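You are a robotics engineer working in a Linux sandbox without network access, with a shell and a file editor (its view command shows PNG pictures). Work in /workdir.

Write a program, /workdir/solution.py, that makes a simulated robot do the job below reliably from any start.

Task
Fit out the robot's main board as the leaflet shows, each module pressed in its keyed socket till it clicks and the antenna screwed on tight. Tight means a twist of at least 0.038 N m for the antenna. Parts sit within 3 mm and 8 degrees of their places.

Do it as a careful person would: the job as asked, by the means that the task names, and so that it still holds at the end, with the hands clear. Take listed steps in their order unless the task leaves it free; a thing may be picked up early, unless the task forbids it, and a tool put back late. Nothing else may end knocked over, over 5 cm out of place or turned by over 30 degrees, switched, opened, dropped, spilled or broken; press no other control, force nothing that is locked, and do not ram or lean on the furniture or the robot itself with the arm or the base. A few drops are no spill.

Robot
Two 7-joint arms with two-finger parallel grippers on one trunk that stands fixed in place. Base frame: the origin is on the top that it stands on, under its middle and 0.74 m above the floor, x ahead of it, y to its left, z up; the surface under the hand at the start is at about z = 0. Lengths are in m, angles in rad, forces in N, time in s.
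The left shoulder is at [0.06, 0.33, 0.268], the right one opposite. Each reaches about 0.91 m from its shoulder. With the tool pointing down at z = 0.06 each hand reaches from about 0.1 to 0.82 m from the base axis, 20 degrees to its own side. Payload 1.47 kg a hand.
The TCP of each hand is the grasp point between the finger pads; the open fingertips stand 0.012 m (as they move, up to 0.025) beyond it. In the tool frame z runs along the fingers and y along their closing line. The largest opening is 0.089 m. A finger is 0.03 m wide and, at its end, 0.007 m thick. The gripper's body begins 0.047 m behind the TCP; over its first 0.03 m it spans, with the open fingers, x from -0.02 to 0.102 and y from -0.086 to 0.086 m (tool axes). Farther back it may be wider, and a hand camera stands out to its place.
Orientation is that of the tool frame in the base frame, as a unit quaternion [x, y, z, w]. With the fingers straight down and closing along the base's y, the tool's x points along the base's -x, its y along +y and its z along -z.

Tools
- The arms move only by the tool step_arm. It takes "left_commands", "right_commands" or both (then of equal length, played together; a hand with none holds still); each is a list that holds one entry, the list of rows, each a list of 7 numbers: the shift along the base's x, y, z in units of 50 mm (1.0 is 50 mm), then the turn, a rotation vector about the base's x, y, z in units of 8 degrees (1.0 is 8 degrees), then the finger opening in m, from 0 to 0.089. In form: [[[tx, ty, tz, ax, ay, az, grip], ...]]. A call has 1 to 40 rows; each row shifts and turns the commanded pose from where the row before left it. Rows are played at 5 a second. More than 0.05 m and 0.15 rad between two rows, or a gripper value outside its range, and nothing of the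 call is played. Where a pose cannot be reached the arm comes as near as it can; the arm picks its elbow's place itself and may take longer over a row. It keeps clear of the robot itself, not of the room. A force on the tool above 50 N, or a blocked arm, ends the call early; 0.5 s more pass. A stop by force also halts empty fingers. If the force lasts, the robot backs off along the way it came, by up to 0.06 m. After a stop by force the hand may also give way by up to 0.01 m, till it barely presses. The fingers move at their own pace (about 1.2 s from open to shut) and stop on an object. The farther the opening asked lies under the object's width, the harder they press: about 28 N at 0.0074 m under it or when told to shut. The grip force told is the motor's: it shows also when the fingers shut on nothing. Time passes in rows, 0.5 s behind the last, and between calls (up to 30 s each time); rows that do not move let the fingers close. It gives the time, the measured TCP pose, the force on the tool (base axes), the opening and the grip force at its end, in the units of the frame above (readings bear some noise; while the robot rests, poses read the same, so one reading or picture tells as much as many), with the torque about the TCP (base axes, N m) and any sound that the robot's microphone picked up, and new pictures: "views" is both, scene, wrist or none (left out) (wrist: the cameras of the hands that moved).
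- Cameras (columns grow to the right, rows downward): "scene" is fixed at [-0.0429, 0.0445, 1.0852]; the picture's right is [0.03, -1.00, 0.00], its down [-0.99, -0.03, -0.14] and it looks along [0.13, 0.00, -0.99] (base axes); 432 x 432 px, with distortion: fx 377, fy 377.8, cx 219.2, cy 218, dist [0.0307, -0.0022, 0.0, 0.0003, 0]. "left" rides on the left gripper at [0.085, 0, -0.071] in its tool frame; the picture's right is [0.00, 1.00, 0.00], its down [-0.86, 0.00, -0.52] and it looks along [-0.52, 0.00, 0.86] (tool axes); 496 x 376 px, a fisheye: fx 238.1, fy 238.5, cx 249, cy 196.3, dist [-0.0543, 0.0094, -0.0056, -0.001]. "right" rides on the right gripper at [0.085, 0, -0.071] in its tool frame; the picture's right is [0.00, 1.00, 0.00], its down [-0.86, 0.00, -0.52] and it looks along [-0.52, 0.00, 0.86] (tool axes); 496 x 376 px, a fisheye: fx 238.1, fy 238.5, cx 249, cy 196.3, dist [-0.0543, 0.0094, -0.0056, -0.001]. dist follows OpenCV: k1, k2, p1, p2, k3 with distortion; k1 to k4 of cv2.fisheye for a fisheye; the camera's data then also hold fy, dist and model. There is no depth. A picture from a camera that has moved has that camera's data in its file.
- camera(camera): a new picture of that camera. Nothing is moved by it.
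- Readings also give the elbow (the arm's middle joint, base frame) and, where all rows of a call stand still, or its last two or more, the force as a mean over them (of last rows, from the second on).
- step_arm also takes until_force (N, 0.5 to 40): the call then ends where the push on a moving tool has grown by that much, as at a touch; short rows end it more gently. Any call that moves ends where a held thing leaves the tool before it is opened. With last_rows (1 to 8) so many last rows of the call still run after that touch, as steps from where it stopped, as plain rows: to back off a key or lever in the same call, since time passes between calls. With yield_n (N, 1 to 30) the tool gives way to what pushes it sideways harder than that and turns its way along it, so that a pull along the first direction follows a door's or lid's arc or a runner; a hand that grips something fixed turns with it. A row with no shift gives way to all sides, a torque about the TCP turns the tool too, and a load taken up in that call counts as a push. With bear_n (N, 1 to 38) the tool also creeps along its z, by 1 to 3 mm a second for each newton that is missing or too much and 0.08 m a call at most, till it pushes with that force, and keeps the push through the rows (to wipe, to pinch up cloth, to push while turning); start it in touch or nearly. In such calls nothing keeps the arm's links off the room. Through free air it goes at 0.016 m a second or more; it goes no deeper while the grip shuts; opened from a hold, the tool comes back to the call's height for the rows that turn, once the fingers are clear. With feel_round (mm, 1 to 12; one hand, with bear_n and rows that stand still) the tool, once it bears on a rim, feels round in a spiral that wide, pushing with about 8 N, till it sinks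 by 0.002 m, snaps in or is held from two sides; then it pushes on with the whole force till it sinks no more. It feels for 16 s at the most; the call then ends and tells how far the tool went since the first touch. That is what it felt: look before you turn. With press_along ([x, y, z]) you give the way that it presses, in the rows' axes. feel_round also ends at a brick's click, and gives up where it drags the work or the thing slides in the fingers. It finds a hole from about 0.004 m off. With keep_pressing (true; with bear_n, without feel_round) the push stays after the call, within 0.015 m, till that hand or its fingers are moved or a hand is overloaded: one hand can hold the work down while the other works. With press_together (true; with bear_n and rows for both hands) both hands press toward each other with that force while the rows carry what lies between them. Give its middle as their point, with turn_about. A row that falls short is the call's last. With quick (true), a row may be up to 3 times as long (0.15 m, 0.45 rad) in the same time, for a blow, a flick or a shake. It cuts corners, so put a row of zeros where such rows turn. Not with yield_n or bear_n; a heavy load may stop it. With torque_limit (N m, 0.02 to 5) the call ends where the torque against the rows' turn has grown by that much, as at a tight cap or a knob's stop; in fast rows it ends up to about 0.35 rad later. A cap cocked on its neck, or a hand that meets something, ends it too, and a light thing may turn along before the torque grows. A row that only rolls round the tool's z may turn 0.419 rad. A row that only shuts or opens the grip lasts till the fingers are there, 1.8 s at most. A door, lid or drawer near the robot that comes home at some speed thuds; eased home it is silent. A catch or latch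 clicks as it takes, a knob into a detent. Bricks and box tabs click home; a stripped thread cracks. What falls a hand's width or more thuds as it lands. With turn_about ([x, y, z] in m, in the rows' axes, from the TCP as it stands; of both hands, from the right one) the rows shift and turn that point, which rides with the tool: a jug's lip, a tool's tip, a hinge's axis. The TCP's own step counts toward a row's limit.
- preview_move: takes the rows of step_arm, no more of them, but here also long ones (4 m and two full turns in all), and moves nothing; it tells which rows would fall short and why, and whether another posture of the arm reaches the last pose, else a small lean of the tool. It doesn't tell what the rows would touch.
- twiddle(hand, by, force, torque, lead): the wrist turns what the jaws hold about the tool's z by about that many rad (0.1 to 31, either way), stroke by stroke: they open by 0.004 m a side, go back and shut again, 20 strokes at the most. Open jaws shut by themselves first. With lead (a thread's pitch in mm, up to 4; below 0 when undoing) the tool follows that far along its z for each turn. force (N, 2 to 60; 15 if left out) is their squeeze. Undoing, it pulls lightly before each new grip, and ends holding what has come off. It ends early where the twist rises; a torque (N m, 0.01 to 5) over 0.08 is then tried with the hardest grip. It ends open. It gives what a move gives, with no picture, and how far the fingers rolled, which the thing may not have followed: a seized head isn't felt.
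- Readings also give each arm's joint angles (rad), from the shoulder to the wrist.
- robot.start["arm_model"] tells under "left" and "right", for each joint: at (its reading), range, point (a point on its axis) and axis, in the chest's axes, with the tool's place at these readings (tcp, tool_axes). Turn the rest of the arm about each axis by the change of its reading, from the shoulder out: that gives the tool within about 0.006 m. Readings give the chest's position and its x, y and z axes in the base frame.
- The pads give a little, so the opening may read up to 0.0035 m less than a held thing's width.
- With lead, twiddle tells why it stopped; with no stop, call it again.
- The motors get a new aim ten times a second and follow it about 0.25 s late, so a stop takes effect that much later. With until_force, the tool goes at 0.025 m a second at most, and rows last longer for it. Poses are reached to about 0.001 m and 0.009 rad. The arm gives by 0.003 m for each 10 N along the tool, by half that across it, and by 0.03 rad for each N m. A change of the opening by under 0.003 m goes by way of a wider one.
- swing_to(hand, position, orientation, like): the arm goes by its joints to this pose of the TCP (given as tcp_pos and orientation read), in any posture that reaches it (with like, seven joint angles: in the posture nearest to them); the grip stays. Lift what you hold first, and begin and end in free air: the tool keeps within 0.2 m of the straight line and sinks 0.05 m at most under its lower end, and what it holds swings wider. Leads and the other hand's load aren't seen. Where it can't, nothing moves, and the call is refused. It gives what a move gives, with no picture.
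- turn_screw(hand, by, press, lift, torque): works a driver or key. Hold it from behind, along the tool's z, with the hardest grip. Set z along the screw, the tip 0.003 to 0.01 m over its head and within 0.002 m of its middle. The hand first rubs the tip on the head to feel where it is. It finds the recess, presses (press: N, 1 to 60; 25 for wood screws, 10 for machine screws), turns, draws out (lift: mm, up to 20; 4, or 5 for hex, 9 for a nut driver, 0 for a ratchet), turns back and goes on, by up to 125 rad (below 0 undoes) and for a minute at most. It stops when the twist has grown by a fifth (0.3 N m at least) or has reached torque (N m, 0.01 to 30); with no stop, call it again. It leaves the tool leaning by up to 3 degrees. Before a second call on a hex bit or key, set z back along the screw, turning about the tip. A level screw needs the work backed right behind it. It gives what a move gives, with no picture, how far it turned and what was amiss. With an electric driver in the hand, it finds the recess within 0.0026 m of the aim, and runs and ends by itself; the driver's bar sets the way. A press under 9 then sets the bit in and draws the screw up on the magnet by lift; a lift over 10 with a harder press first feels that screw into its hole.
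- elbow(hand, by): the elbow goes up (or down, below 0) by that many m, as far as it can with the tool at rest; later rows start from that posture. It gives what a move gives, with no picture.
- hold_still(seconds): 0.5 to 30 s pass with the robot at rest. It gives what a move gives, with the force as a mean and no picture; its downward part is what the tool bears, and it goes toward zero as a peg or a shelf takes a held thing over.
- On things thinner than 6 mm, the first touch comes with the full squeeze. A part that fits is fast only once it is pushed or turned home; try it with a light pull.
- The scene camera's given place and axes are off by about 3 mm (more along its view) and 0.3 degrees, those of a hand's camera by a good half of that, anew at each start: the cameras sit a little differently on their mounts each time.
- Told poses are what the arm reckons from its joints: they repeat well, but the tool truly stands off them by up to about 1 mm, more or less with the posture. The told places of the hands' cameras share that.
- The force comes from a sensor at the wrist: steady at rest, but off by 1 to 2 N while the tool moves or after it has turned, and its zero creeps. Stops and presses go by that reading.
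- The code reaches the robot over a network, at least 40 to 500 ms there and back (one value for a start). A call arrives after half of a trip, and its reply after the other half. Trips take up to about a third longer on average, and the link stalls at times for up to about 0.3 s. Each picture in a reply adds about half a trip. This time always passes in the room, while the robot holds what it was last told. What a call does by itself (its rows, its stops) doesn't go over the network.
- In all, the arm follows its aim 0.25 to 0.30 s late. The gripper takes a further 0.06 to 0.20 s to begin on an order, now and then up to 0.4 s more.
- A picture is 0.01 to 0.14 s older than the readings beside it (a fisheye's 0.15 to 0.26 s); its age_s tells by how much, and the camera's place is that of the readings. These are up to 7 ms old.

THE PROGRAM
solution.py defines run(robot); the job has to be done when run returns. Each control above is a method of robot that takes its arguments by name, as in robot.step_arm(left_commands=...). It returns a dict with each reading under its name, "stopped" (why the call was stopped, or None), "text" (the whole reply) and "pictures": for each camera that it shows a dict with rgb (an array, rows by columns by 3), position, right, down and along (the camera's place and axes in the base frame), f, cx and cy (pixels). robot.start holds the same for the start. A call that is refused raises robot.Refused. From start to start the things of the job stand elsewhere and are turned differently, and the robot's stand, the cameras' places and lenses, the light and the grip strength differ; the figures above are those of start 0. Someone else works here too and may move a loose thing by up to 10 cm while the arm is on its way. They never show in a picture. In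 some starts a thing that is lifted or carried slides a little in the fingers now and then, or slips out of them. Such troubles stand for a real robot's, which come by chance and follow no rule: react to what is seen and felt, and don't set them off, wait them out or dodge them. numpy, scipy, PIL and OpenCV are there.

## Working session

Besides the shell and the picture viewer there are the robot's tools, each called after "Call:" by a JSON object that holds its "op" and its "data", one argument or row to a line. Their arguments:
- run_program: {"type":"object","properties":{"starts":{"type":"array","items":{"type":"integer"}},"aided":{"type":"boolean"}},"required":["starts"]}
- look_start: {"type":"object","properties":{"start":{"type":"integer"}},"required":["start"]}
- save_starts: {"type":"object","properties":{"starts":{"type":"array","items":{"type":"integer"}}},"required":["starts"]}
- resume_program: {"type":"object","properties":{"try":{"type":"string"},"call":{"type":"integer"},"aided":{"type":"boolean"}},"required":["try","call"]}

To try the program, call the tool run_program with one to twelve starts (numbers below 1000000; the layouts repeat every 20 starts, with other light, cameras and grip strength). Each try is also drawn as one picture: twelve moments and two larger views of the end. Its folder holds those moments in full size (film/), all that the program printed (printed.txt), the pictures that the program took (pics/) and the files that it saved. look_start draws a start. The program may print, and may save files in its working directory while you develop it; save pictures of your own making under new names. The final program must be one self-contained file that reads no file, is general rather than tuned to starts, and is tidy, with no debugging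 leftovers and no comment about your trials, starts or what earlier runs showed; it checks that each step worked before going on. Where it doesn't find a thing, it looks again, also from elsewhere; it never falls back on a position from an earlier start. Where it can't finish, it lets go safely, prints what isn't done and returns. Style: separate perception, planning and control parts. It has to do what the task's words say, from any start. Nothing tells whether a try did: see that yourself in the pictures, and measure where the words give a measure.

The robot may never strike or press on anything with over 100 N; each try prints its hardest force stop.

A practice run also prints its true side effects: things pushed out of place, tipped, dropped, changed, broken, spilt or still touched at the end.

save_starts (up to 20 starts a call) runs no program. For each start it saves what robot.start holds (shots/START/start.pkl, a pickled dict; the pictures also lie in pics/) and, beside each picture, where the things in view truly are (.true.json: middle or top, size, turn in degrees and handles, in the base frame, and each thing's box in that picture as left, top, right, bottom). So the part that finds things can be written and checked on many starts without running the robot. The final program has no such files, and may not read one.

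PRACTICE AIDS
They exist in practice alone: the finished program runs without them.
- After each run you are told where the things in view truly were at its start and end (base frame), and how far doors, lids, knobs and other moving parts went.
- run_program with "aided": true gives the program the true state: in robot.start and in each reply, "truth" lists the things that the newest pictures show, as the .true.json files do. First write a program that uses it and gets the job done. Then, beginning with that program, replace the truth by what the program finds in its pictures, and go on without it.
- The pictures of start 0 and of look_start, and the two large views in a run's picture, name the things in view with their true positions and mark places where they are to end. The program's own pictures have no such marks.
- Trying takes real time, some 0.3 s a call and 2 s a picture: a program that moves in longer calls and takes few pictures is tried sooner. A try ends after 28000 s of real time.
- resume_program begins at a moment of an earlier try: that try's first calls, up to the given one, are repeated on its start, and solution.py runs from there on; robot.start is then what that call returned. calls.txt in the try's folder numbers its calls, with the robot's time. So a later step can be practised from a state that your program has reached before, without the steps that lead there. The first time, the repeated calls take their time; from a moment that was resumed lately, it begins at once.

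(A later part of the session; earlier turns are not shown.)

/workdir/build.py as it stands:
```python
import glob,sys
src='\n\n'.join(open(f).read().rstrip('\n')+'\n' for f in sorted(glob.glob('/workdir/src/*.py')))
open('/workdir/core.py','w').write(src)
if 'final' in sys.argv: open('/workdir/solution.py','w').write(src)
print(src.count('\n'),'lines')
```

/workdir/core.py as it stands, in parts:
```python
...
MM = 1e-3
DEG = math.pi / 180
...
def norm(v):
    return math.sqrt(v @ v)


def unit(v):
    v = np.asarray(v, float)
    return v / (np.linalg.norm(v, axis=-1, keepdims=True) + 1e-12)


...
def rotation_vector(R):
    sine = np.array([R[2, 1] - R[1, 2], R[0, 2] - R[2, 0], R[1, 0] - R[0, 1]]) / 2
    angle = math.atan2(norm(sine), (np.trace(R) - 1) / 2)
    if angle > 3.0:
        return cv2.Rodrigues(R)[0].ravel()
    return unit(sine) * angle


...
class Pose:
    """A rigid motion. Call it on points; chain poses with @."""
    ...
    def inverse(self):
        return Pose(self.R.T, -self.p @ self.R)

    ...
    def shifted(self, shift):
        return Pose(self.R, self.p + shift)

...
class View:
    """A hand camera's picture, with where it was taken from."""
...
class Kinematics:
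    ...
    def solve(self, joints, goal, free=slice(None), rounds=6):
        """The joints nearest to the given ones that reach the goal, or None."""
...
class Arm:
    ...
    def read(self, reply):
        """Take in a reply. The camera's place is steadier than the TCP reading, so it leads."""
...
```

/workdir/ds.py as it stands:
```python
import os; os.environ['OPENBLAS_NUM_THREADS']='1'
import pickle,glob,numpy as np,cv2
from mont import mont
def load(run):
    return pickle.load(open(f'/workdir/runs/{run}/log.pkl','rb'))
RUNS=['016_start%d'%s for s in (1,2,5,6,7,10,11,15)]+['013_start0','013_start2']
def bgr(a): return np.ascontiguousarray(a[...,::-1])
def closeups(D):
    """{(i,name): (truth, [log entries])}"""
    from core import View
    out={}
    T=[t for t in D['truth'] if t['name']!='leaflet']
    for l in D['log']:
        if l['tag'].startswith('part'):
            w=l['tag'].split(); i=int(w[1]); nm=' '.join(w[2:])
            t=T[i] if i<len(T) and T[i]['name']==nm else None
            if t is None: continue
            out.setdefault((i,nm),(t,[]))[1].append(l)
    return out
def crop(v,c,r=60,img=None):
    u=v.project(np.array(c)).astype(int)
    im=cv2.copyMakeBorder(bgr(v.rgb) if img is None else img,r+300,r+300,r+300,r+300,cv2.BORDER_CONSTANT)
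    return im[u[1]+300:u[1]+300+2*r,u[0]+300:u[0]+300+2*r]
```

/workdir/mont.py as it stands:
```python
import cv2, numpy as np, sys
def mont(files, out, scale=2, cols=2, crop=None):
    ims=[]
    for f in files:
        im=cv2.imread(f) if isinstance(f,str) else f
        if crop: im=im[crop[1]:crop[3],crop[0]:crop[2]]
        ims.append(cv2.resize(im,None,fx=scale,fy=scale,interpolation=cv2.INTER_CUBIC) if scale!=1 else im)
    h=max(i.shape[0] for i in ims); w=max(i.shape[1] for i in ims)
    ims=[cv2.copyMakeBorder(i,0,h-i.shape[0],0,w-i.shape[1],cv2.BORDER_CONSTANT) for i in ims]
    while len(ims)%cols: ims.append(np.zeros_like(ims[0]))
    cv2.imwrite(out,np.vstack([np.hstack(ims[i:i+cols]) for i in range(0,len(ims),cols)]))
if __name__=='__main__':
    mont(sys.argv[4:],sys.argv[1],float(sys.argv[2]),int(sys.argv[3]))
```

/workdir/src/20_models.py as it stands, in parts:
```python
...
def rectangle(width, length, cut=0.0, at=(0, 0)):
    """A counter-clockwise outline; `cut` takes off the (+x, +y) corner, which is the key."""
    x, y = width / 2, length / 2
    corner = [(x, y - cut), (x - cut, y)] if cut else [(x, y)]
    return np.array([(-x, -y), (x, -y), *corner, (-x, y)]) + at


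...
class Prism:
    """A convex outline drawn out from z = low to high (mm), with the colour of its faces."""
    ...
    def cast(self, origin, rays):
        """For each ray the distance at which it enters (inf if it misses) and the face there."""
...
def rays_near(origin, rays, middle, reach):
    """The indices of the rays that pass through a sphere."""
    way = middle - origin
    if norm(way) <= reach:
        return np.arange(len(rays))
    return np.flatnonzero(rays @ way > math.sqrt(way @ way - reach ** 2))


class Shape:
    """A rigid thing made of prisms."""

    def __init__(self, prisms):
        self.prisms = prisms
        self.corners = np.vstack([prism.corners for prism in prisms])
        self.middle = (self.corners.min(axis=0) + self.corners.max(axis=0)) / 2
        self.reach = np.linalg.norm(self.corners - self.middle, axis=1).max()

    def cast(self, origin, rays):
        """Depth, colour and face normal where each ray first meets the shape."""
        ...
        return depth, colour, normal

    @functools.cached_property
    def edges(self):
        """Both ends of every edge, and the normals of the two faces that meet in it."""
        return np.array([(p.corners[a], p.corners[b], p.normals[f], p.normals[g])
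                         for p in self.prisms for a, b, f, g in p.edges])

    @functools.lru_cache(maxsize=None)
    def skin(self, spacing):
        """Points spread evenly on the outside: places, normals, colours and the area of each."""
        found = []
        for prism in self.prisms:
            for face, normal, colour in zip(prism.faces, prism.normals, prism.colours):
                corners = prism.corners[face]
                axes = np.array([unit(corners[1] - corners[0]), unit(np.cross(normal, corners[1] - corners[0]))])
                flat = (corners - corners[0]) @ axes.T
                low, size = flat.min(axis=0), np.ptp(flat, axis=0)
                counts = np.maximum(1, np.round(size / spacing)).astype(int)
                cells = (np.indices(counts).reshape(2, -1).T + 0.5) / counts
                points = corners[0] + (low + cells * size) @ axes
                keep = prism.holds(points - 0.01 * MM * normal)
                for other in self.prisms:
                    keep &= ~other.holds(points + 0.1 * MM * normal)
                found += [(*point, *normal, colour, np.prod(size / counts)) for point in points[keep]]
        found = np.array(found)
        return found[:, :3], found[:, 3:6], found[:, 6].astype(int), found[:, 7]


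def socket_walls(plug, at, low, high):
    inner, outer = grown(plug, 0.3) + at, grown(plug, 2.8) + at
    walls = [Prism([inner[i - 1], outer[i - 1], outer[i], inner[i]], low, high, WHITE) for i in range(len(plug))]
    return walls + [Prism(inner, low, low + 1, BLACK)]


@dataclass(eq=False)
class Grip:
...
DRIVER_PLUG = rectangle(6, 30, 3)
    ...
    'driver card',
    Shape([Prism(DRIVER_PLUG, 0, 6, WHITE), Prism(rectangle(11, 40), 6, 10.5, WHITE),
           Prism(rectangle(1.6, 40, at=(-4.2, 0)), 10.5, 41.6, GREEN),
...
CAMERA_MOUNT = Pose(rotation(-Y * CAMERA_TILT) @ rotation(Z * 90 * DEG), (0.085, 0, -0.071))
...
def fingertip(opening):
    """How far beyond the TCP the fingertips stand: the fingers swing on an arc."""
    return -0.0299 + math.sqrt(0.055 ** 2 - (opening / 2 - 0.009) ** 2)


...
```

View /workdir/v/a.png

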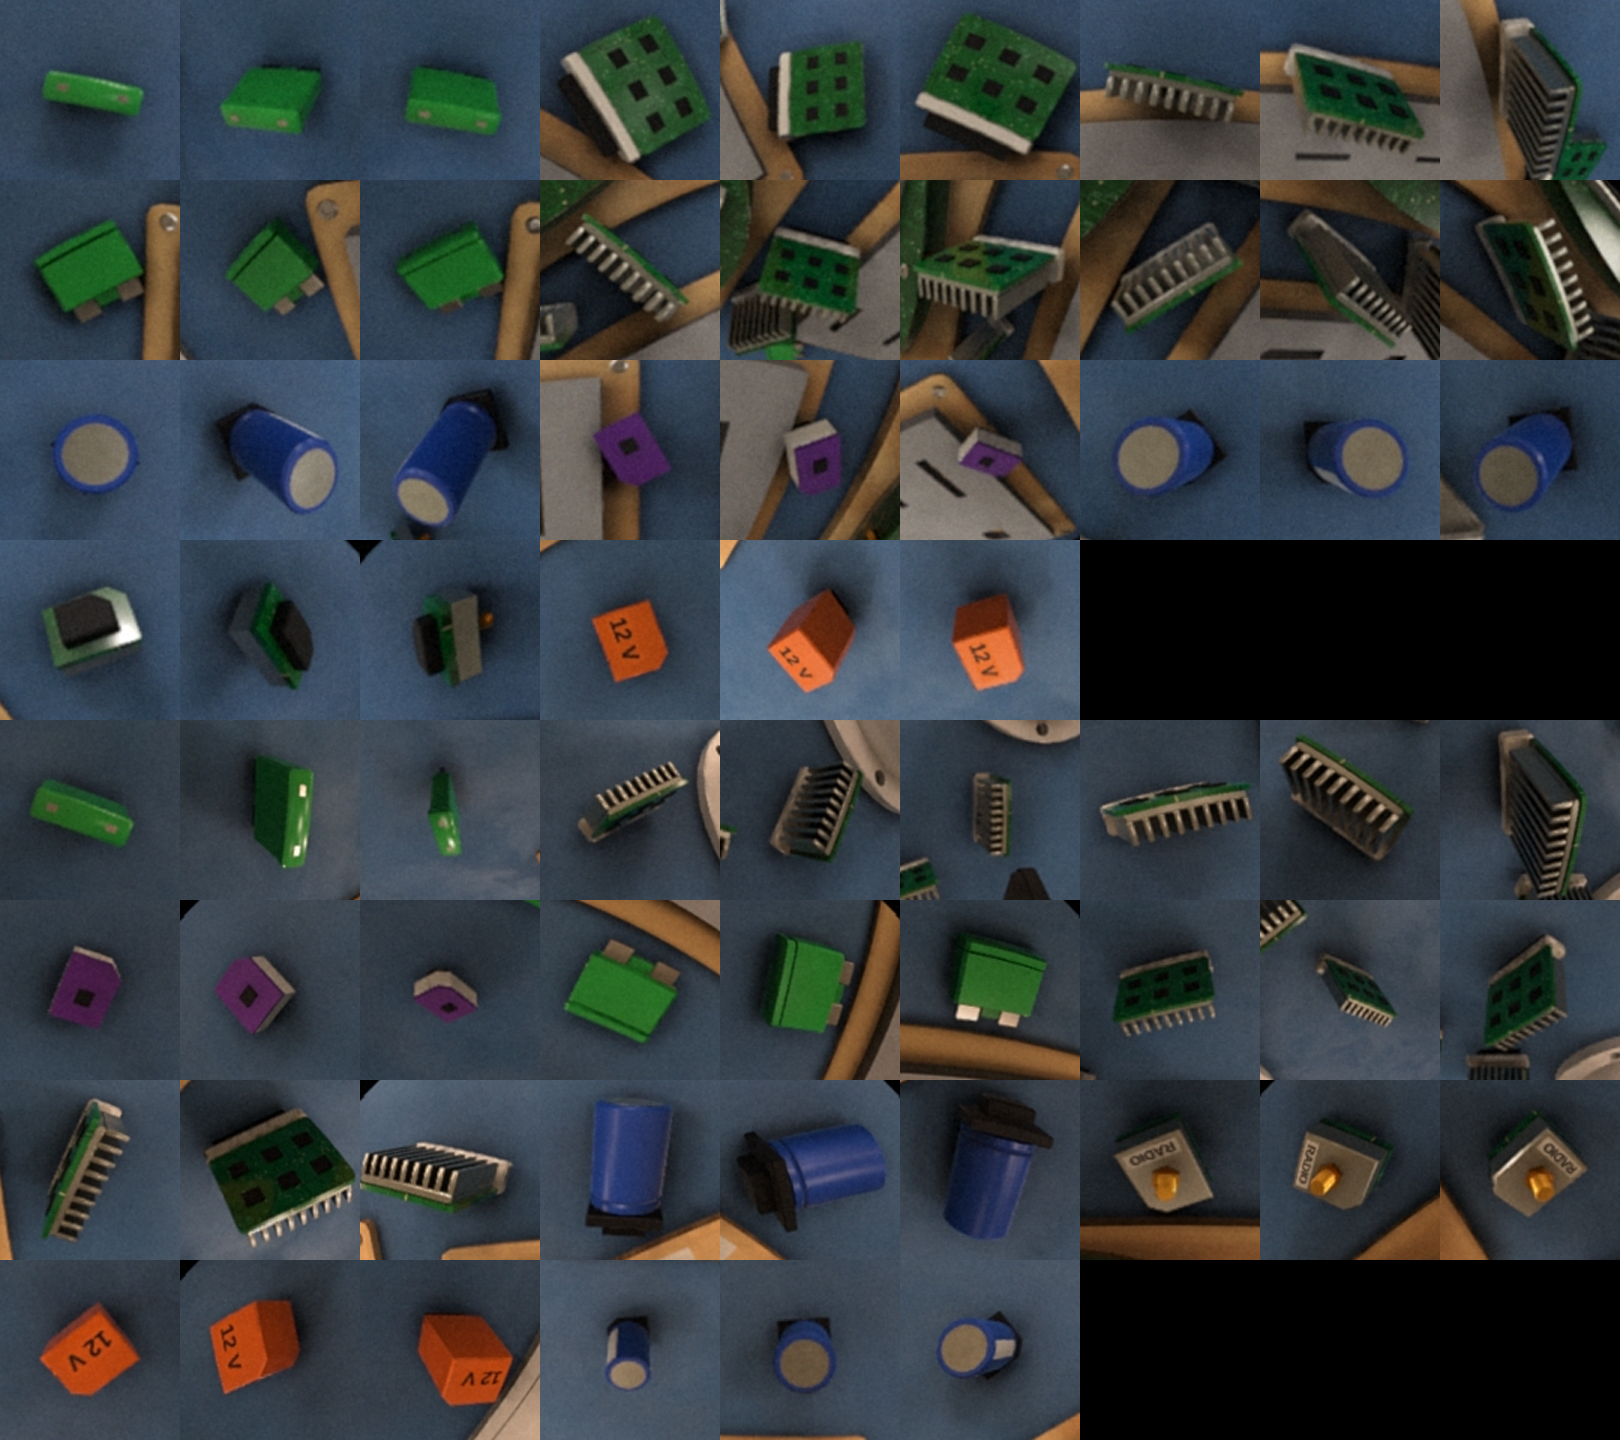

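```bash
cd /workdir; python3 -c "
from ds import *
from core import *
np.set_printoptions(precision=2,suppress=True,linewidth=220)
for ri,r in enumerate(RUNS):
    D=load(r)
    for arm in ('left','right'):
        rows=[]
        for l in D['log']:
            if l['arm']!=arm: continue
            im=l['pic']['rgb'].astype(float); s=im[::2,::2].reshape(-1,3)
            m=(s[:,2]>1.2*s[:,0]+3)&(s[:,1]>1.08*s[:,0])&(s[:,2]>1.1*s[:,1])
            med=np.median(s[m],axis=0); 
            g=im[100:300,100:400,1]; n=g-cv2.GaussianBlur(g,(0,0),1.5)
            rows.append([im[:, 60:440].mean(),*med,med[0]/med[1],med[2]/med[1],m.mean(),np.median(np.abs(n))*1.48,im[:20,:20].mean(),im[360:,230:270].mean()])
        rows=np.array(rows); print(r,arm,len(rows),'mean',rows.mean(0),'sd',rows.std(0)[[0,2,4,5]],'min mat',rows[:,6].min().round(2))
"
```

```text
016_start1 left 45 mean [ 83.4   55.22  74.84  97.27   0.74   1.3    0.39   2.73   0.99 151.46] sd [8.64 7.08 0.01 0.01] min mat 0.23
016_start1 right 4 mean [ 93.26  71.    92.25 113.75   0.77   1.23   0.54   2.23   0.85 112.26] sd [5.58 9.34 0.02 0.01] min mat 0.36
016_start2 left 1 mean [123.08  74.    94.   119.     0.79   1.27   0.26   2.5    0.45 220.34] sd [0. 0. 0. 0.] min mat 0.26
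016_start2 right 30 mean [ 86.55  61.97  76.47  96.37   0.81   1.26   0.36   1.65   0.41 138.72] sd [9.95 6.16 0.01 0.01] min mat 0.18
016_start5 left 40 mean [ 83.28  59.8   76.33  90.9    0.78   1.19   0.41   2.38   0.81 144.73] sd [10.81  6.97  0.01  0.01] min mat 0.19
016_start5 right 9 mean [ 87.82  58.    79.67  99.78   0.73   1.25   0.53   1.96   0.78 167.72] sd [19.33  5.4   0.    0.01] min mat 0.23
016_start6 left 48 mean [ 78.43  60.48  72.98  86.17   0.83   1.18   0.42   2.3    0.81 118.83] sd [8.89 7.1  0.01 0.01] min mat 0.2
016_start6 right 1 mean [ 94.32  59.    76.    87.     0.78   1.14   0.29   2.71   0.9  162.55] sd [0. 0. 0. 0.] min mat 0.29
016_start7 left 47 mean [ 79.54  59.4   75.6   91.34   0.79   1.21   0.4    1.51   0.41 123.14] sd [11.26  7.89  0.01  0.01] min mat 0.2
016_start7 right 1 mean [122.5   82.   101.   120.     0.81   1.19   0.33   1.43   0.29 214.87] sd [0. 0. 0. 0.] min mat 0.33
016_start10 left 43 mean [ 75.03  53.09  67.91  86.     0.78   1.27   0.39   1.63   0.45 120.85] sd [10.09  7.57  0.01  0.01] min mat 0.21
016_start10 right 6 mean [ 77.17  56.    71.67  90.67   0.78   1.27   0.44   1.25   0.36 106.35] sd [8.19 2.05 0.01 0.02] min mat 0.27
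016_start11 left 43 mean [ 71.85  53.98  69.84  83.7    0.77   1.2    0.43   1.68   0.48 122.91] sd [10.84  8.84  0.01  0.01] min mat 0.17
016_start11 right 6 mean [ 86.36  66.67  82.83  96.83   0.8    1.17   0.52   2.56   1.18 128.29] sd [7.21 3.62 0.01 0.01] min mat 0.34
016_start15 left 4 mean [106.37  64.75  83.25  98.25   0.78   1.18   0.27   1.9    0.4  171.49] sd [2.39 4.32 0.01 0.01] min mat 0.25
016_start15 right 45 mean [ 94.39  65.82  89.   110.18   0.74   1.24   0.39   2.19   0.7  132.18] sd [11.27 10.38  0.01  0.01] min mat 0.2
013_start0 left 12 mean [67.83 53.5  66.25 82.5   0.81  1.25  0.36  1.44  0.33 91.94] sd [9.5  8.75 0.02 0.02] min mat 0.19
013_start0 right 28 mean [ 80.16  55.25  72.11  91.39   0.77   1.27   0.39   1.53   0.39 143.66] sd [8.44 6.1  0.01 0.01] min mat 0.19
013_start2 left 12 mean [ 88.29  60.75  77.92  98.67   0.78   1.27   0.33   1.9    0.47 130.15] sd [11.6  11.15  0.01  0.02] min mat 0.24
013_start2 right 23 mean [ 79.91  60.61  74.74  93.96   0.81   1.26   0.4    1.5    0.41 129.  ] sd [8.75 4.4  0.01 0.01] min mat 0.21
```

```bash
cd /workdir; python3 -c "
from ds import *
from core import *
D=load(RUNS[3]); L=[l for l in D['log'] if l['tag'].startswith('part')]
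l=L[1]; im=bgr(l['pic']['rgb']); print(l['width'])
g=(np.clip(im/255.,0,1)**0.6*255).astype(np.uint8)
D2=load(RUNS[7]); l2=[l for l in D2['log'] if l['tag']=='board'][0]
mont([g,bgr(l2['pic']['rgb'])],'v/a.png',1.9,2)
v=View(l['pic'],l['width'])
ang=np.arccos(v.rays[...,2])
M=np.mean([x['pic']['rgb'].mean(-1) for x in L],0)
for a in np.arange(0.8,1.25,0.025): m=(ang>a)&(ang<a+0.025); m[200:]=False; print(round(a,3),round(M[m].mean(),1),end='; ')
"
```

```text
0.0888
0.8 78.0; 0.825 79.2; 0.85 80.1; 0.875 80.3; 0.9 81.0; 0.925 81.7; 0.95 82.5; 0.975 83.5; 1.0 84.8; 1.025 84.8; 1.05 84.8; 1.075 85.5; 1.1 74.0; 1.125 1.3; 1.15 0.8; 1.175 0.8; 1.2 0.8; 1.225 0.8; 
```

View /workdir/v/a.png

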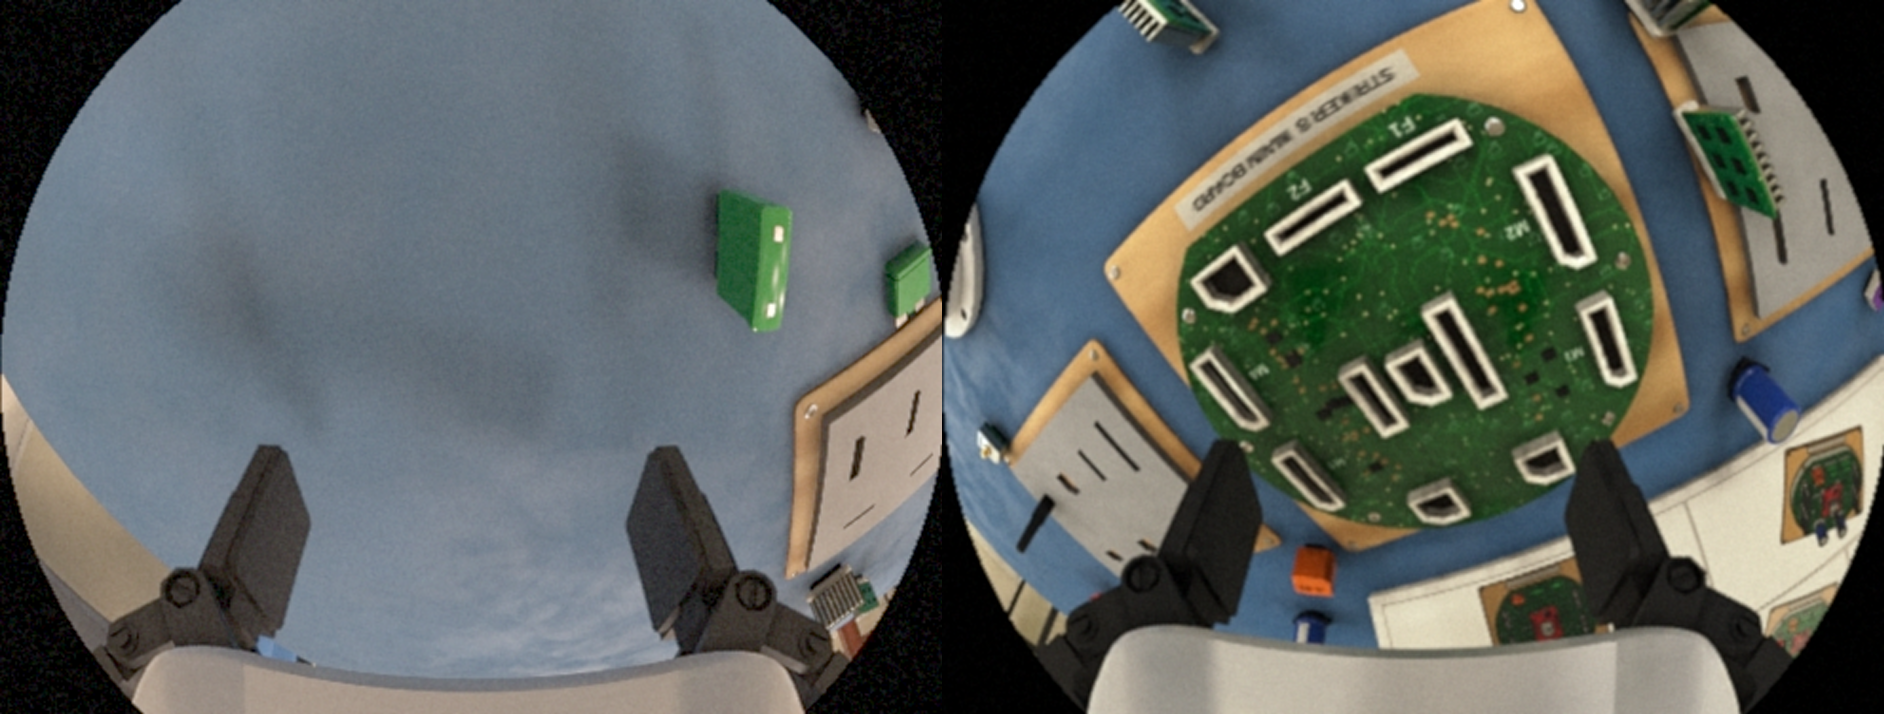

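```bash
cd /workdir; python3 - <<'EOF'
import re
s=open('src/20_models.py').read()
s=s.replace("""Shape([Prism(DRIVER_PLUG, 0, 6, WHITE)""","""Shape([Prism(DRIVER_PLUG, 0, 6, BLACK)""")
s=s.replace('''        return found[:, :3], found[:, 3:6], found[:, 6].astype(int), found[:, 7]
''','''        return found[:, :3], found[:, 3:6], found[:, 6].astype(int), found[:, 7]

    @functools.lru_cache(maxsize=None)
    def exposure(self, spacing):
        """For each of the OUTLOOKS, which skin points the shape itself does not hide."""
        points = self.skin(spacing)[0]
        eyes = self.middle + OUTLOOKS * 6 * self.reach
        return np.array([self.cast(eye, unit(points - eye))[0] > np.linalg.norm(points - eye, axis=1) - 0.2 * MM
                         for eye in eyes])
''')
s=s.replace('''class Shape:
''','''def spread_directions(count):
    z = 1 - (2 * np.arange(count) + 1) / count
    angles = np.arange(count) * math.pi * (3 - math.sqrt(5))
    return np.c_[np.sqrt(1 - z * z) * np.cos(angles), np.sqrt(1 - z * z) * np.sin(angles), z]


OUTLOOKS = spread_directions(160)


class Shape:
''')
s+='''

@functools.lru_cache(maxsize=None)
def finger_shapes(opening):
    """The two finger plates as the camera sees them, and a cover for the rest of the hand."""
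    gap, tip = opening / 2 / MM, fingertip(opening) / MM
    plates, cover = [], [Prism(rectangle(58, 118, at=(4, 0)), -110, -45, UNKNOWN)]
    for side in (1, -1):
        plates.append(Prism(rectangle(30, 7, at=(0, side * (gap + 3.5))), tip - 37, tip, FINGER))
        cover += [Prism(rectangle(width, far - near, at=(0, side * (gap + (near + far) / 2))), tip - back, tip - front,
                        UNKNOWN) for width, near, far, front, back in
                  ((22, 5, 15, 9, 40), (34, 0, 28, 33, 60), (30, -4, 42, 46, 70), (26, 0, 56, 58, 95))]
    return Shape(plates), Shape(cover)
'''
open('src/20_models.py','w').write(s)
EOF
cat > src/28_colours.py <<'EOF'
# How each colour looks once the picture is balanced on the mat: a mixture of bell curves, each
# given as its share, its middle (red, green, blue) and its spread in lightness, red and blue tint.
MAT_RGB = np.array([60.0, 77.0, 95.0])
PALETTE = {
    MAT: [(1, (60, 77, 95), (0.25, 0.04, 0.04))],
    WOOD: [(1, (165, 120, 75), (0.3, 0.07, 0.09))],
    FOAM: [(0.9, (125, 118, 110), (0.25, 0.04, 0.04)), (0.1, (50, 45, 40), (0.3, 0.08, 0.08))],
    BOARD: [(1, (30, 65, 28), (0.35, 0.2, 0.2))],
    PAPER: [(0.8, (200, 190, 175), (0.2, 0.05, 0.05)), (0.2, (90, 95, 70), (0.5, 0.2, 0.2))],
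    WHITE: [(1, (150, 142, 130), (0.35, 0.05, 0.05))],
    BLACK: [(1, (25, 24, 24), (0.3, 0.08, 0.08))],
    GREEN: [(1, (22, 62, 32), (0.3, 0.2, 0.17))],
    LIME: [(1, (45, 115, 45), (0.35, 0.17, 0.17))],
    ORANGE: [(1, (175, 70, 25), (0.4, 0.15, 0.2))],
    PURPLE: [(1, (80, 40, 100), (0.3, 0.15, 0.17))],
    RED: [(1, (130, 30, 28), (0.3, 0.25, 0.12))],
    BLUE: [(1, (30, 45, 100), (0.3, 0.13, 0.15))],
    METAL: [(1, (105, 100, 90), (0.45, 0.06, 0.06))],
    FINS: [(1, (65, 62, 58), (0.55, 0.07, 0.07))],
    GOLD: [(1, (170, 115, 35), (0.4, 0.15, 0.3))],
    FINGER: [(1, (30, 28, 27), (0.25, 0.07, 0.07))],
}
EOF
cat > src/30_camera.py <<'EOF'
# ======================================================================================
# Perception: pictures and colours
# ======================================================================================

FIELD_OF_VIEW = 1.09
TINT_LOW, TINT_STEP, TINT_COUNT = np.array([2.3, -1.3, -1.5]), np.array([0.11, 0.036, 0.036]), (31, 82, 76)
STRAY_SHARE = 0.04


def tints(rgb):
    """Colours as lightness, red tint and blue tint: shade changes little but the first."""
    logs = np.log(np.asarray(rgb, np.float32) + 10)
    return logs @ np.array([[1 / 3, 1, 0], [1 / 3, -1, -1], [1 / 3, 0, 1]], np.float32)


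@functools.lru_cache(maxsize=None)
def colour_odds():
    """By tint cell and colour: the log odds for that colour against any colour."""
    cells = TINT_LOW + TINT_STEP * np.indices(TINT_COUNT).reshape(3, -1).T
    density = np.zeros((len(cells), UNKNOWN))
    for colour, mixture in PALETTE.items():
        for share, rgb, spread in mixture:
            density[:, colour] += share / np.prod(spread) * np.exp(-(((cells - tints(rgb)) / spread) ** 2).sum(1) / 2)
    odds = density / (density.mean(axis=1, keepdims=True) + 0.02)
    return np.c_[np.log(STRAY_SHARE + (1 - STRAY_SHARE) * odds), np.zeros(len(cells))].astype(np.float32)


def balanced(rgb):
    """The picture with light and colour cast evened out, so that the mat has its usual blue."""
    rgb = cv2.GaussianBlur(rgb.astype(np.float32), (0, 0), 0.6)
    some = rgb[::3, ::3].reshape(-1, 3)
    _, red, blue = tints(some).T
    mat = (red < -0.08) & (red > -0.45) & (blue > 0.06) & (blue < 0.38)
    return rgb * (MAT_RGB / np.median(some[mat], axis=0)).astype(np.float32) if mat.mean() > 0.02 else rgb


class Lens:
    """A fisheye lens: the ray of each pixel, and the pixel of each ray."""

    def __init__(self, size, focal, centre, distortion):
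        self.size, self.focal, self.centre = size, focal, centre
        angles = np.linspace(0.001, 1.4, 400)
        bent = angles * np.polyval((*distortion[::-1], 1), angles ** 2)
        self.stretch = np.polyfit(np.cos(angles), bent / np.sin(angles), 5).tolist()
        rows, columns = np.indices(size)
        right, down = (columns - centre[0]) / focal[0], (rows - centre[1]) / focal[1]
        aside = np.hypot(right, down) + 1e-9
        angle = np.interp(aside, bent, angles)
        self.rays = np.stack([right / aside * np.sin(angle), down / aside * np.sin(angle), np.cos(angle)], axis=-1)
        self.blind = angle > FIELD_OF_VIEW

    def project(self, x, y, z):
        """Column, row and distance of points in the camera's frame."""
        distance = np.sqrt(x * x + y * y + z * z)
        cosine, scale = np.maximum(z / distance, 0.17), self.stretch[0]
        for term in self.stretch[1:]:
            scale = scale * cosine + term
        scale = np.where(z > 0, scale / distance, 1e4)
        return x * scale * self.focal[0] + self.centre[0], y * scale * self.focal[1] + self.centre[1], distance


lens_of = functools.lru_cache(maxsize=None)(Lens)


class View:
    """A hand camera's picture, with where it was taken from."""

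    def __init__(self, picture, opening, mount_error=np.zeros(3)):
        u, _, vt = np.linalg.svd(np.array([picture['right'], picture['down'], picture['along']], float).T)
        told = Pose(u @ vt, picture['position'])
        self.tool = told @ CAMERA_MOUNT.inverse
        self.camera = told.shifted(self.tool.R @ mount_error)
        self.opening = opening
        self.raw = picture['rgb']
        self.lens = lens_of(self.raw.shape[:2], (float(picture['f']), float(picture['fy'])),
                            (float(picture['cx']), float(picture['cy'])), tuple(picture['dist']))

    @functools.cached_property
    def rgb(self):
        return balanced(self.raw)

    @functools.cached_property
    def cells(self):
        """Each pixel's row in the table of colour odds."""
        steps = np.rint((tints(self.rgb) - TINT_LOW) / TINT_STEP).astype(int)
        return np.ravel_multi_index(np.moveaxis(steps, -1, 0), TINT_COUNT, mode='clip').astype(np.int32)

    @property
    def hand(self):
        return [(shape, self.tool) for shape in finger_shapes(round(self.opening, 4))]

    def project(self, points):
        return self.lens.project(*np.moveaxis((points - self.camera.p) @ self.camera.R, -1, 0))


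def render(camera, rays, things):
    """Depth and colour that rays in the camera's frame meet among (shape, pose) pairs on the mat."""
    falling = -(rays @ camera.R[2])
    depth, colour = camera.p[2] / np.maximum(falling, 1e-3), np.where(falling > 0.1, MAT, UNKNOWN)
    for shape, pose in things:
        local = pose.inverse @ camera
        near = rays_near(np.zeros(3), rays, local.inverse(shape.middle), shape.reach)
        if len(near):
            found, seen, _ = shape.cast(local.p, rays[near] @ local.R.T)
            first = found < depth[near]
            depth[near[first]], colour[near[first]] = found[first], seen[first]
    return depth, colour


class Sighting:
    """The part of a view around some spot, and what would be seen there with nothing on the spot."""

    def __init__(self, view, things, spot=None, reach=0.0):
        self.view, self.shift = view, np.zeros(3)
        height, width = view.lens.size
        self.left, self.top, right, bottom = 0, 0, width, height
        if spot is not None and norm(spot - view.camera.p) > 1.3 * reach:
            columns, rows, _ = view.project(spot + reach * OUTLOOKS)
            self.left, right = np.clip([columns.min(), columns.max() + 2], (0, 2), (width - 2, width)).astype(int)
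            self.top, bottom = np.clip([rows.min(), rows.max() + 2], (0, 2), (height - 2, height)).astype(int)
        window = np.s_[self.top:bottom, self.left:right]
        self.rays, self.cells = view.lens.rays[window], view.cells[window]
        depth, colour = render(view.camera, self.rays.reshape(-1, 3), things)
        self.depth, self.colour = depth.reshape(self.cells.shape).astype(np.float32), colour.reshape(self.cells.shape)
        self.depth[view.lens.blind[window]] = self.depth[[0, -1]] = self.depth[:, [0, -1]] = 0
        padded, (height, width) = np.pad(self.colour, 2, mode='edge'), self.cells.shape
        self.expected = np.max([colour_odds()[self.cells, padded[row:row + height, column:column + width]]
                                for row, column in ((2, 2), (0, 2), (4, 2), (2, 0), (2, 4))], axis=0)

    @property
    def camera(self):
        return self.view.camera.shifted(-self.shift)

    def pixels(self, columns, rows):
        """Flat indices into the window; points outside of it land on its blind rim."""
        height, width = self.cells.shape
        return (np.clip(rows + (0.5 - self.top), 0, height - 1).astype(np.int32) * width
                + np.clip(columns + (0.5 - self.left), 0, width - 1).astype(np.int32))

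    def gain(self, pixels, colours):
        """How much better these colours explain these pixels than what was expected there."""
        return colour_odds().take(self.cells.take(pixels) * (UNKNOWN + 1) + colours) - self.expected.take(pixels)

    def cover(self, shape, pose):
        """The pixels in which the shape would show, and its colour in each."""
        local = pose.inverse @ self.camera
        depth, colour, _ = shape.cast(local.p, self.rays.reshape(-1, 3) @ local.R.T)
        pixels = np.flatnonzero(depth < self.depth.ravel() + MM)
        return pixels, colour[pixels]
EOF
cat > src/32_fitting.py <<'EOF'
# ======================================================================================
# Perception: fitting a shape to pictures
# ======================================================================================

VIEW_SHIFT = 0.35 * MM


def rough_scores(shape, spacing, sightings, R, middles):
    """How well the shape explains the sightings, for many poses at once, by points on its skin."""
    points, normals, colours, areas = shape.skin(spacing)
    points, normals = (points - shape.middle).astype(np.float32), normals.astype(np.float32)
    exposed = (shape.exposure(spacing) * areas).astype(np.float32)
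    scores = np.zeros(len(R))
    for sighting, first in itertools.product(sightings, range(0, len(R), 128)):
        camera, lens, some = sighting.camera, sighting.view.lens, slice(first, first + 128)
        turned = (camera.R.T @ R[some]).astype(np.float32)
        ahead = ((middles[some] - camera.p) @ camera.R).astype(np.float32)
        eyes = -(ahead[:, None] @ turned)[:, 0]
        local = (turned.reshape(-1, 3) @ points.T).reshape(len(turned), 3, -1) + ahead[..., None]
        columns, rows, distance = lens.project(local[:, 0], local[:, 1], local[:, 2])
        pixels = sighting.pixels(columns, rows)
        facing = np.maximum(eyes @ normals.T - (normals * points).sum(axis=1), 0)
        weights = exposed[(eyes @ OUTLOOKS.T).argmax(axis=1)] * facing / (distance * distance * distance)
        weights *= distance < sighting.depth.take(pixels) + 0.002
        scores[some] += (weights * sighting.gain(pixels, colours)).sum(axis=1) * lens.focal[0] ** 2
    return scores


def many_rotations(vectors):
    angles = np.linalg.norm(vectors, axis=1)[:, None, None] + 1e-12
    cross = np.cross(np.eye(3), vectors[:, None]) / angles
    return np.eye(3) + np.sin(angles) * cross + (1 - np.cos(angles)) * cross @ cross


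def search(shape, spacing, sightings, seeds, shift, turn, keep=6, rounds=9):
    """Climb from many seed poses by random steps that shrink. Returns the best distinct poses."""
    random = np.random.default_rng(0)
    R, middles = np.array([seed.R for seed in seeds]), np.array([seed(shape.middle) for seed in seeds])
    for size, count in zip(np.geomspace(1, 0.25, rounds), np.geomspace(len(seeds), 2 * keep, rounds)):
        tries = int(np.clip(900 / len(R), 6, 40))
        steps = random.normal(size=(len(R), tries, 6)) * np.r_[shift, turn] * size
        steps *= random.uniform(0.2, 1.2, (len(R), tries, 2)).repeat(3, axis=2)
        steps[:, 0] = 0
        steps = steps.reshape(-1, 6)
        R, middles = many_rotations(steps[:, 3:]) @ R.repeat(tries, 0), middles.repeat(tries, 0) + steps[:, :3]
        scores = rough_scores(shape, spacing, sightings, R, middles)
        best = scores.reshape(-1, tries).argmax(axis=1) + np.arange(0, len(R), tries)
        best = best[np.argsort(-scores[best])]
        best = best[distinct(R[best], middles[best], 20 * DEG * size ** 0.5, 3 * max(shift))][:round(count)]
        R, middles = R[best], middles[best]
    return [Pose(rotated, middle - rotated @ shape.middle) for rotated, middle in zip(R[:keep], middles)]


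def distinct(R, places, angle, distance):
    """Which poses of a ranked list are not near a better one."""
    flat = R.reshape(-1, 9)
    near = (flat @ flat.T > 1 + 2 * math.cos(angle)) & (np.abs(places - places[:, None]).max(axis=2) < distance)
    return ~np.tril(near, -1).any(axis=1)


def visible_edges(shape, pose, sighting):
    """Points on the edges that show, the direction across each, and the colours on either side."""
    camera, focal = sighting.camera, sighting.view.lens.focal[0]
    eye = pose.inverse(camera.p)
    starts, ends, normals, others = np.moveaxis(shape.edges, 1, 0)
    front, other_front = ((eye - starts) * normals).sum(axis=1) > 0, ((eye - starts) * others).sum(axis=1) > 0
    chosen = (front != other_front) | (front & ((normals * others).sum(axis=1) < 0.85))
    starts, ends = starts[chosen], ends[chosen]
    lengths = np.linalg.norm(unit(starts - eye) - unit(ends - eye), axis=1) * focal
    counts = np.round(lengths / max(2.5, lengths.sum() / 1200)).astype(int)
    edge = np.repeat(np.arange(len(counts)), counts)
    along = (np.arange(len(edge)) - (np.cumsum(counts) - counts)[edge] + 0.5) / counts[edge]
    points = starts[edge] + along[:, None] * (ends - starts)[edge]
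    across = unit(np.cross((ends - starts)[edge], points - eye))
    distance = np.linalg.norm(points - eye, axis=1)
    sides = []
    for offset in (-1.2, 1.2):
        beside = points + across * (offset * distance / focal)[:, None]
        depth, colour, normal = shape.cast(eye, unit(beside - eye))
        pixels = sighting.pixels(*sighting.view.project(pose(beside) + sighting.shift)[:2])
        behind = sighting.depth.take(pixels)
        own = depth < behind + MM
        sides.append((np.where(own, depth, behind), np.where(own, colour, sighting.colour.take(pixels)),
                      normal * own[:, None]))
    (depth, colour, normal), (other_depth, other_colour, other_normal) = sides
    shows = np.minimum(depth, other_depth) > distance * 0.975
    shows &= shape.cast(eye, unit(points - eye))[0] > distance - 0.3 * MM
    shows &= (colour != other_colour) | ((normal * other_normal).sum(axis=1) < 0.75)
    return pose(points[shows]), across[shows] @ pose.R.T, colour[shows], other_colour[shows]


def find_edges(sighting, points, across, colour, other_colour, span):
    """Look across each expected edge for a real one. Returns how far off it is, and a weight."""
    view, odds = sighting.view, colour_odds()
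    pixel = np.linalg.norm(points - sighting.camera.p, axis=1) / view.lens.focal[0]
    steps = np.arange(-2 * span - 4, 2 * span + 5) / 2
    line = (points + sighting.shift)[:, None] + across[:, None] * (pixel[:, None] * steps)[..., None]
    columns, rows, _ = view.project(line)
    profile = cv2.remap(view.rgb, columns.astype(np.float32), rows.astype(np.float32), cv2.INTER_LINEAR)
    contrast = np.linalg.norm(profile[:, 6:-2] - profile[:, 2:-6], axis=2)
    cells = sighting.cells.take(sighting.pixels(columns, rows))
    before, after = odds[cells[:, :-8], colour[:, None]], odds[cells[:, 8:], other_colour[:, None]]
    plausible = 1 / (1 + np.exp(-2 * (before + 1.2))) / (1 + np.exp(-2 * (after + 1.2)))
    strength = contrast ** 2 / (contrast ** 2 + 14 ** 2) * plausible
    peaks = np.zeros_like(strength)
    peaks[:, 1:-1] = strength[:, 1:-1] * (contrast[:, 1:-1] >= np.maximum(contrast[:, :-2], contrast[:, 2:]))
    best = np.clip((peaks * np.exp(-(steps[4:-4] / span) ** 2)).argmax(axis=1), 1, peaks.shape[1] - 2)
    each = np.arange(len(points))
    low, top, high = (contrast[each, best + i] for i in (-1, 0, 1))
    offset = steps[4:-4][best] + np.clip(0.25 * (high - low) / np.maximum(2 * top - low - high, 1e-6), -0.25, 0.25)
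    weight = peaks[each, best] * np.where(colour == other_colour, 0.4, 1.0)
    return offset * pixel, weight / pixel ** 2


@dataclass
class Belief:
    """A pose known beforehand, with how far it may be off along and about the given axes."""
    pose: Pose
    shift: tuple
    turn: tuple
    axes: np.ndarray = field(default_factory=lambda: np.eye(3))

    def pull(self, pose, pivot):
        """Its information matrix, and the step from a pose back to it."""
        information = np.zeros((6, 6))
        information[:3, :3] = self.axes @ np.diag(np.power(self.shift, -2.0)) @ self.axes.T
        information[3:, 3:] = self.axes @ np.diag(np.power(self.turn, -2.0)) @ self.axes.T
        return information, np.r_[self.pose(pivot) - pose(pivot), rotation_vector(self.pose.R @ pose.R.T)]


def refine(shape, pose, sightings, belief=None, spans=(6, 5, 4, 3, 2, 2)):
    """Move the shape till its edges lie on those in the pictures. Each view may shift a little."""
    belief = belief or Belief(pose, (10 * MM,) * 3, (20 * DEG,) * 3)
    for sighting in sightings:
        sighting.shift = np.zeros(3)
    for span in spans:
        middle = pose(shape.middle)
        information, back = belief.pull(pose, shape.middle)
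        matrix, vector = np.zeros((6 + 3 * len(sightings),) * 2), np.zeros(6 + 3 * len(sightings))
        matrix[:6, :6], vector[:6] = information, information @ back
        for i, sighting in enumerate(sightings):
            own = np.arange(6 + 3 * i, 9 + 3 * i)
            matrix[own, own], vector[own] = VIEW_SHIFT ** -2, -sighting.shift * VIEW_SHIFT ** -2
            points, across, colour, other_colour = visible_edges(shape, pose, sighting)
            if len(points):
                offsets, weights = find_edges(sighting, points, across, colour, other_colour, span)
                pixels = offsets * sighting.view.lens.focal[0] / np.linalg.norm(points - sighting.camera.p, axis=1)
                weights = weights / (1 + (pixels / (0.3 * span)) ** 2) / 2
                slopes, used = np.c_[across, np.cross(points - middle, across), across], np.r_[:6, own]
                matrix[np.ix_(used, used)] += slopes.T @ (slopes * weights[:, None])
                vector[used] += slopes.T @ (weights * offsets)
        step = np.linalg.solve(matrix, vector)
        pose = pose.turned(step[3:6], middle).shifted(step[:3])
        for sighting, shift in zip(sightings, step[6:].reshape(-1, 3)):
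            sighting.shift = sighting.shift + shift
    return pose


def evidence(shape, pose, sightings):
    """The gain from putting the shape there, summed over its pixels, and how many those are."""
    gains = np.concatenate([sighting.gain(*sighting.cover(shape, pose)) for sighting in sightings])
    return float(gains.sum()), len(gains)
EOF
python3 build.py
cat >> ds.py <<'EOF'
def overlay(s,shape,pose,r=None,scale=3,found=False,centre=None):
    from core import visible_edges,find_edges
    v=s.view; im=np.clip(bgr(v.rgb)*1.3,0,255).astype(np.uint8)
    c=pose(shape.middle) if centre is None else centre
    if r: 
        u,w,_=v.project(c); x0,y0=int(u)-r,int(w)-r
        im=cv2.warpAffine(im,np.float32([[1,0,-x0],[0,1,-y0]]),(2*r,2*r))
    else: x0=y0=0
    im=cv2.resize(im,None,fx=scale,fy=scale,interpolation=cv2.INTER_CUBIC)
    P,A,c1,c2=visible_edges(shape,pose,s)
    u,w,_=v.project(P+s.shift)
    for a,b in zip(u,w):
        x,y=int((a-x0+.5)*scale),int((b-y0+.5)*scale)
        if 0<=x<im.shape[1]-1 and 0<=y<im.shape[0]-1: im[y:y+2,x:x+2]=(0,255,255)
    return im
EOF
cat > t1.py <<'EOF'
from ds import *
from core import *
import time
np.set_printoptions(precision=2,suppress=True,linewidth=220)
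ims=[]
for ri,r in enumerate(RUNS):
    D=load(r)
    for arm in ('left','right'):
        res=[]
        for l in [l for l in D['log'] if l['arm']==arm][:12]:
            v=View(l['pic'],l['width']); plates,cover=finger_shapes(round(l['width'],4))
            s=Sighting(v,[(cover,v.tool)]); s.colour[:]=UNKNOWN
            p=refine(plates,v.tool,[s],Belief(v.tool,(3*MM,)*3,(0.2*DEG,)*3),spans=(8,6,4,3,2,2))
            res.append(np.r_[(p(plates.middle)+s.shift-v.tool(plates.middle))@v.tool.R/MM, rotation_vector(v.tool.R.T@p.R)/DEG])
        print(r,arm,len(res),np.mean(res,0),np.std(res,0)[:3])
    if ri in (0,7): ims.append(overlay(s,plates,p,scale=3)[600:,200:-200])
mont(ims,'v/a.png',1.4,1)
EOF
time python3 t1.py
```

```text
1311 lines
016_start1 left 12 [ 0.21 -0.41 -0.33 -0.01 -0.02  0.01] [0.06 0.02 0.05]
016_start1 right 4 [-2.73 -1.44  2.74  0.    0.    0.01] [0.03 0.02 0.06]
016_start2 left 1 [ 2.18 -1.97 -2.19  0.01  0.01  0.02] [0. 0. 0.]
016_start2 right 12 [ 2.15  1.46 -1.34  0.05 -0.02 -0.01] [0.11 0.02 0.09]
016_start5 left 12 [ 1.31  0.82 -1.76  0.02 -0.01 -0.01] [0.09 0.03 0.06]
016_start5 right 9 [ 0.29  1.33 -1.43  0.01  0.    0.01] [0.04 0.02 0.02]
016_start6 left 12 [ 2.07 -1.25 -4.37 -0.02 -0.01  0.01] [1.45 0.73 1.38]
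016_start6 right 1 [ 0.9  -1.14 -1.48 -0.05 -0.03  0.04] [0. 0. 0.]
016_start7 left 12 [ 1.64  1.12 -3.61  0.04 -0.02 -0.02] [0.09 0.04 0.12]
016_start7 right 1 [-1.76  0.48 -2.43 -0.02 -0.    0.04] [0. 0. 0.]
016_start10 left 12 [ 0.53 -0.33 -0.5  -0.02 -0.    0.03] [0.08 0.02 0.02]
016_start10 right 6 [-0.61 -0.06  0.07  0.03  0.   -0.01] [0.07 0.03 0.03]
016_start11 left 12 [ 1.05 -0.07 -3.44  0.01  0.    0.  ] [0.09 0.02 0.03]
016_start11 right 6 [ 2.33 -0.02 -4.1   0.02 -0.05 -0.01] [0.08 0.02 0.05]
016_start15 left 4 [ 2.98  1.09 -3.59  0.05 -0.04 -0.04] [0.04 0.01 0.02]
016_start15 right 12 [ 0.23 -0.77  0.35 -0.01 -0.02 -0.  ] [0.06 0.02 0.06]
013_start0 left 12 [ 1.87 -0.36 -1.19 -0.02 -0.03  0.02] [0.09 0.04 0.08]
013_start0 right 12 [ 0.87 -0.39 -1.15 -0.04 -0.01  0.04] [0.12 0.03 0.03]
013_start2 left 12 [ 0.67 -1.14 -0.52 -0.    0.02  0.02] [1.26 0.86 1.23]
013_start2 right 12 [ 2.14  1.44 -1.26  0.05 -0.02 -0.01] [0.08 0.03 0.04]
real	0m15.469s
user	0m14.861s
sys	0m0.393s
```

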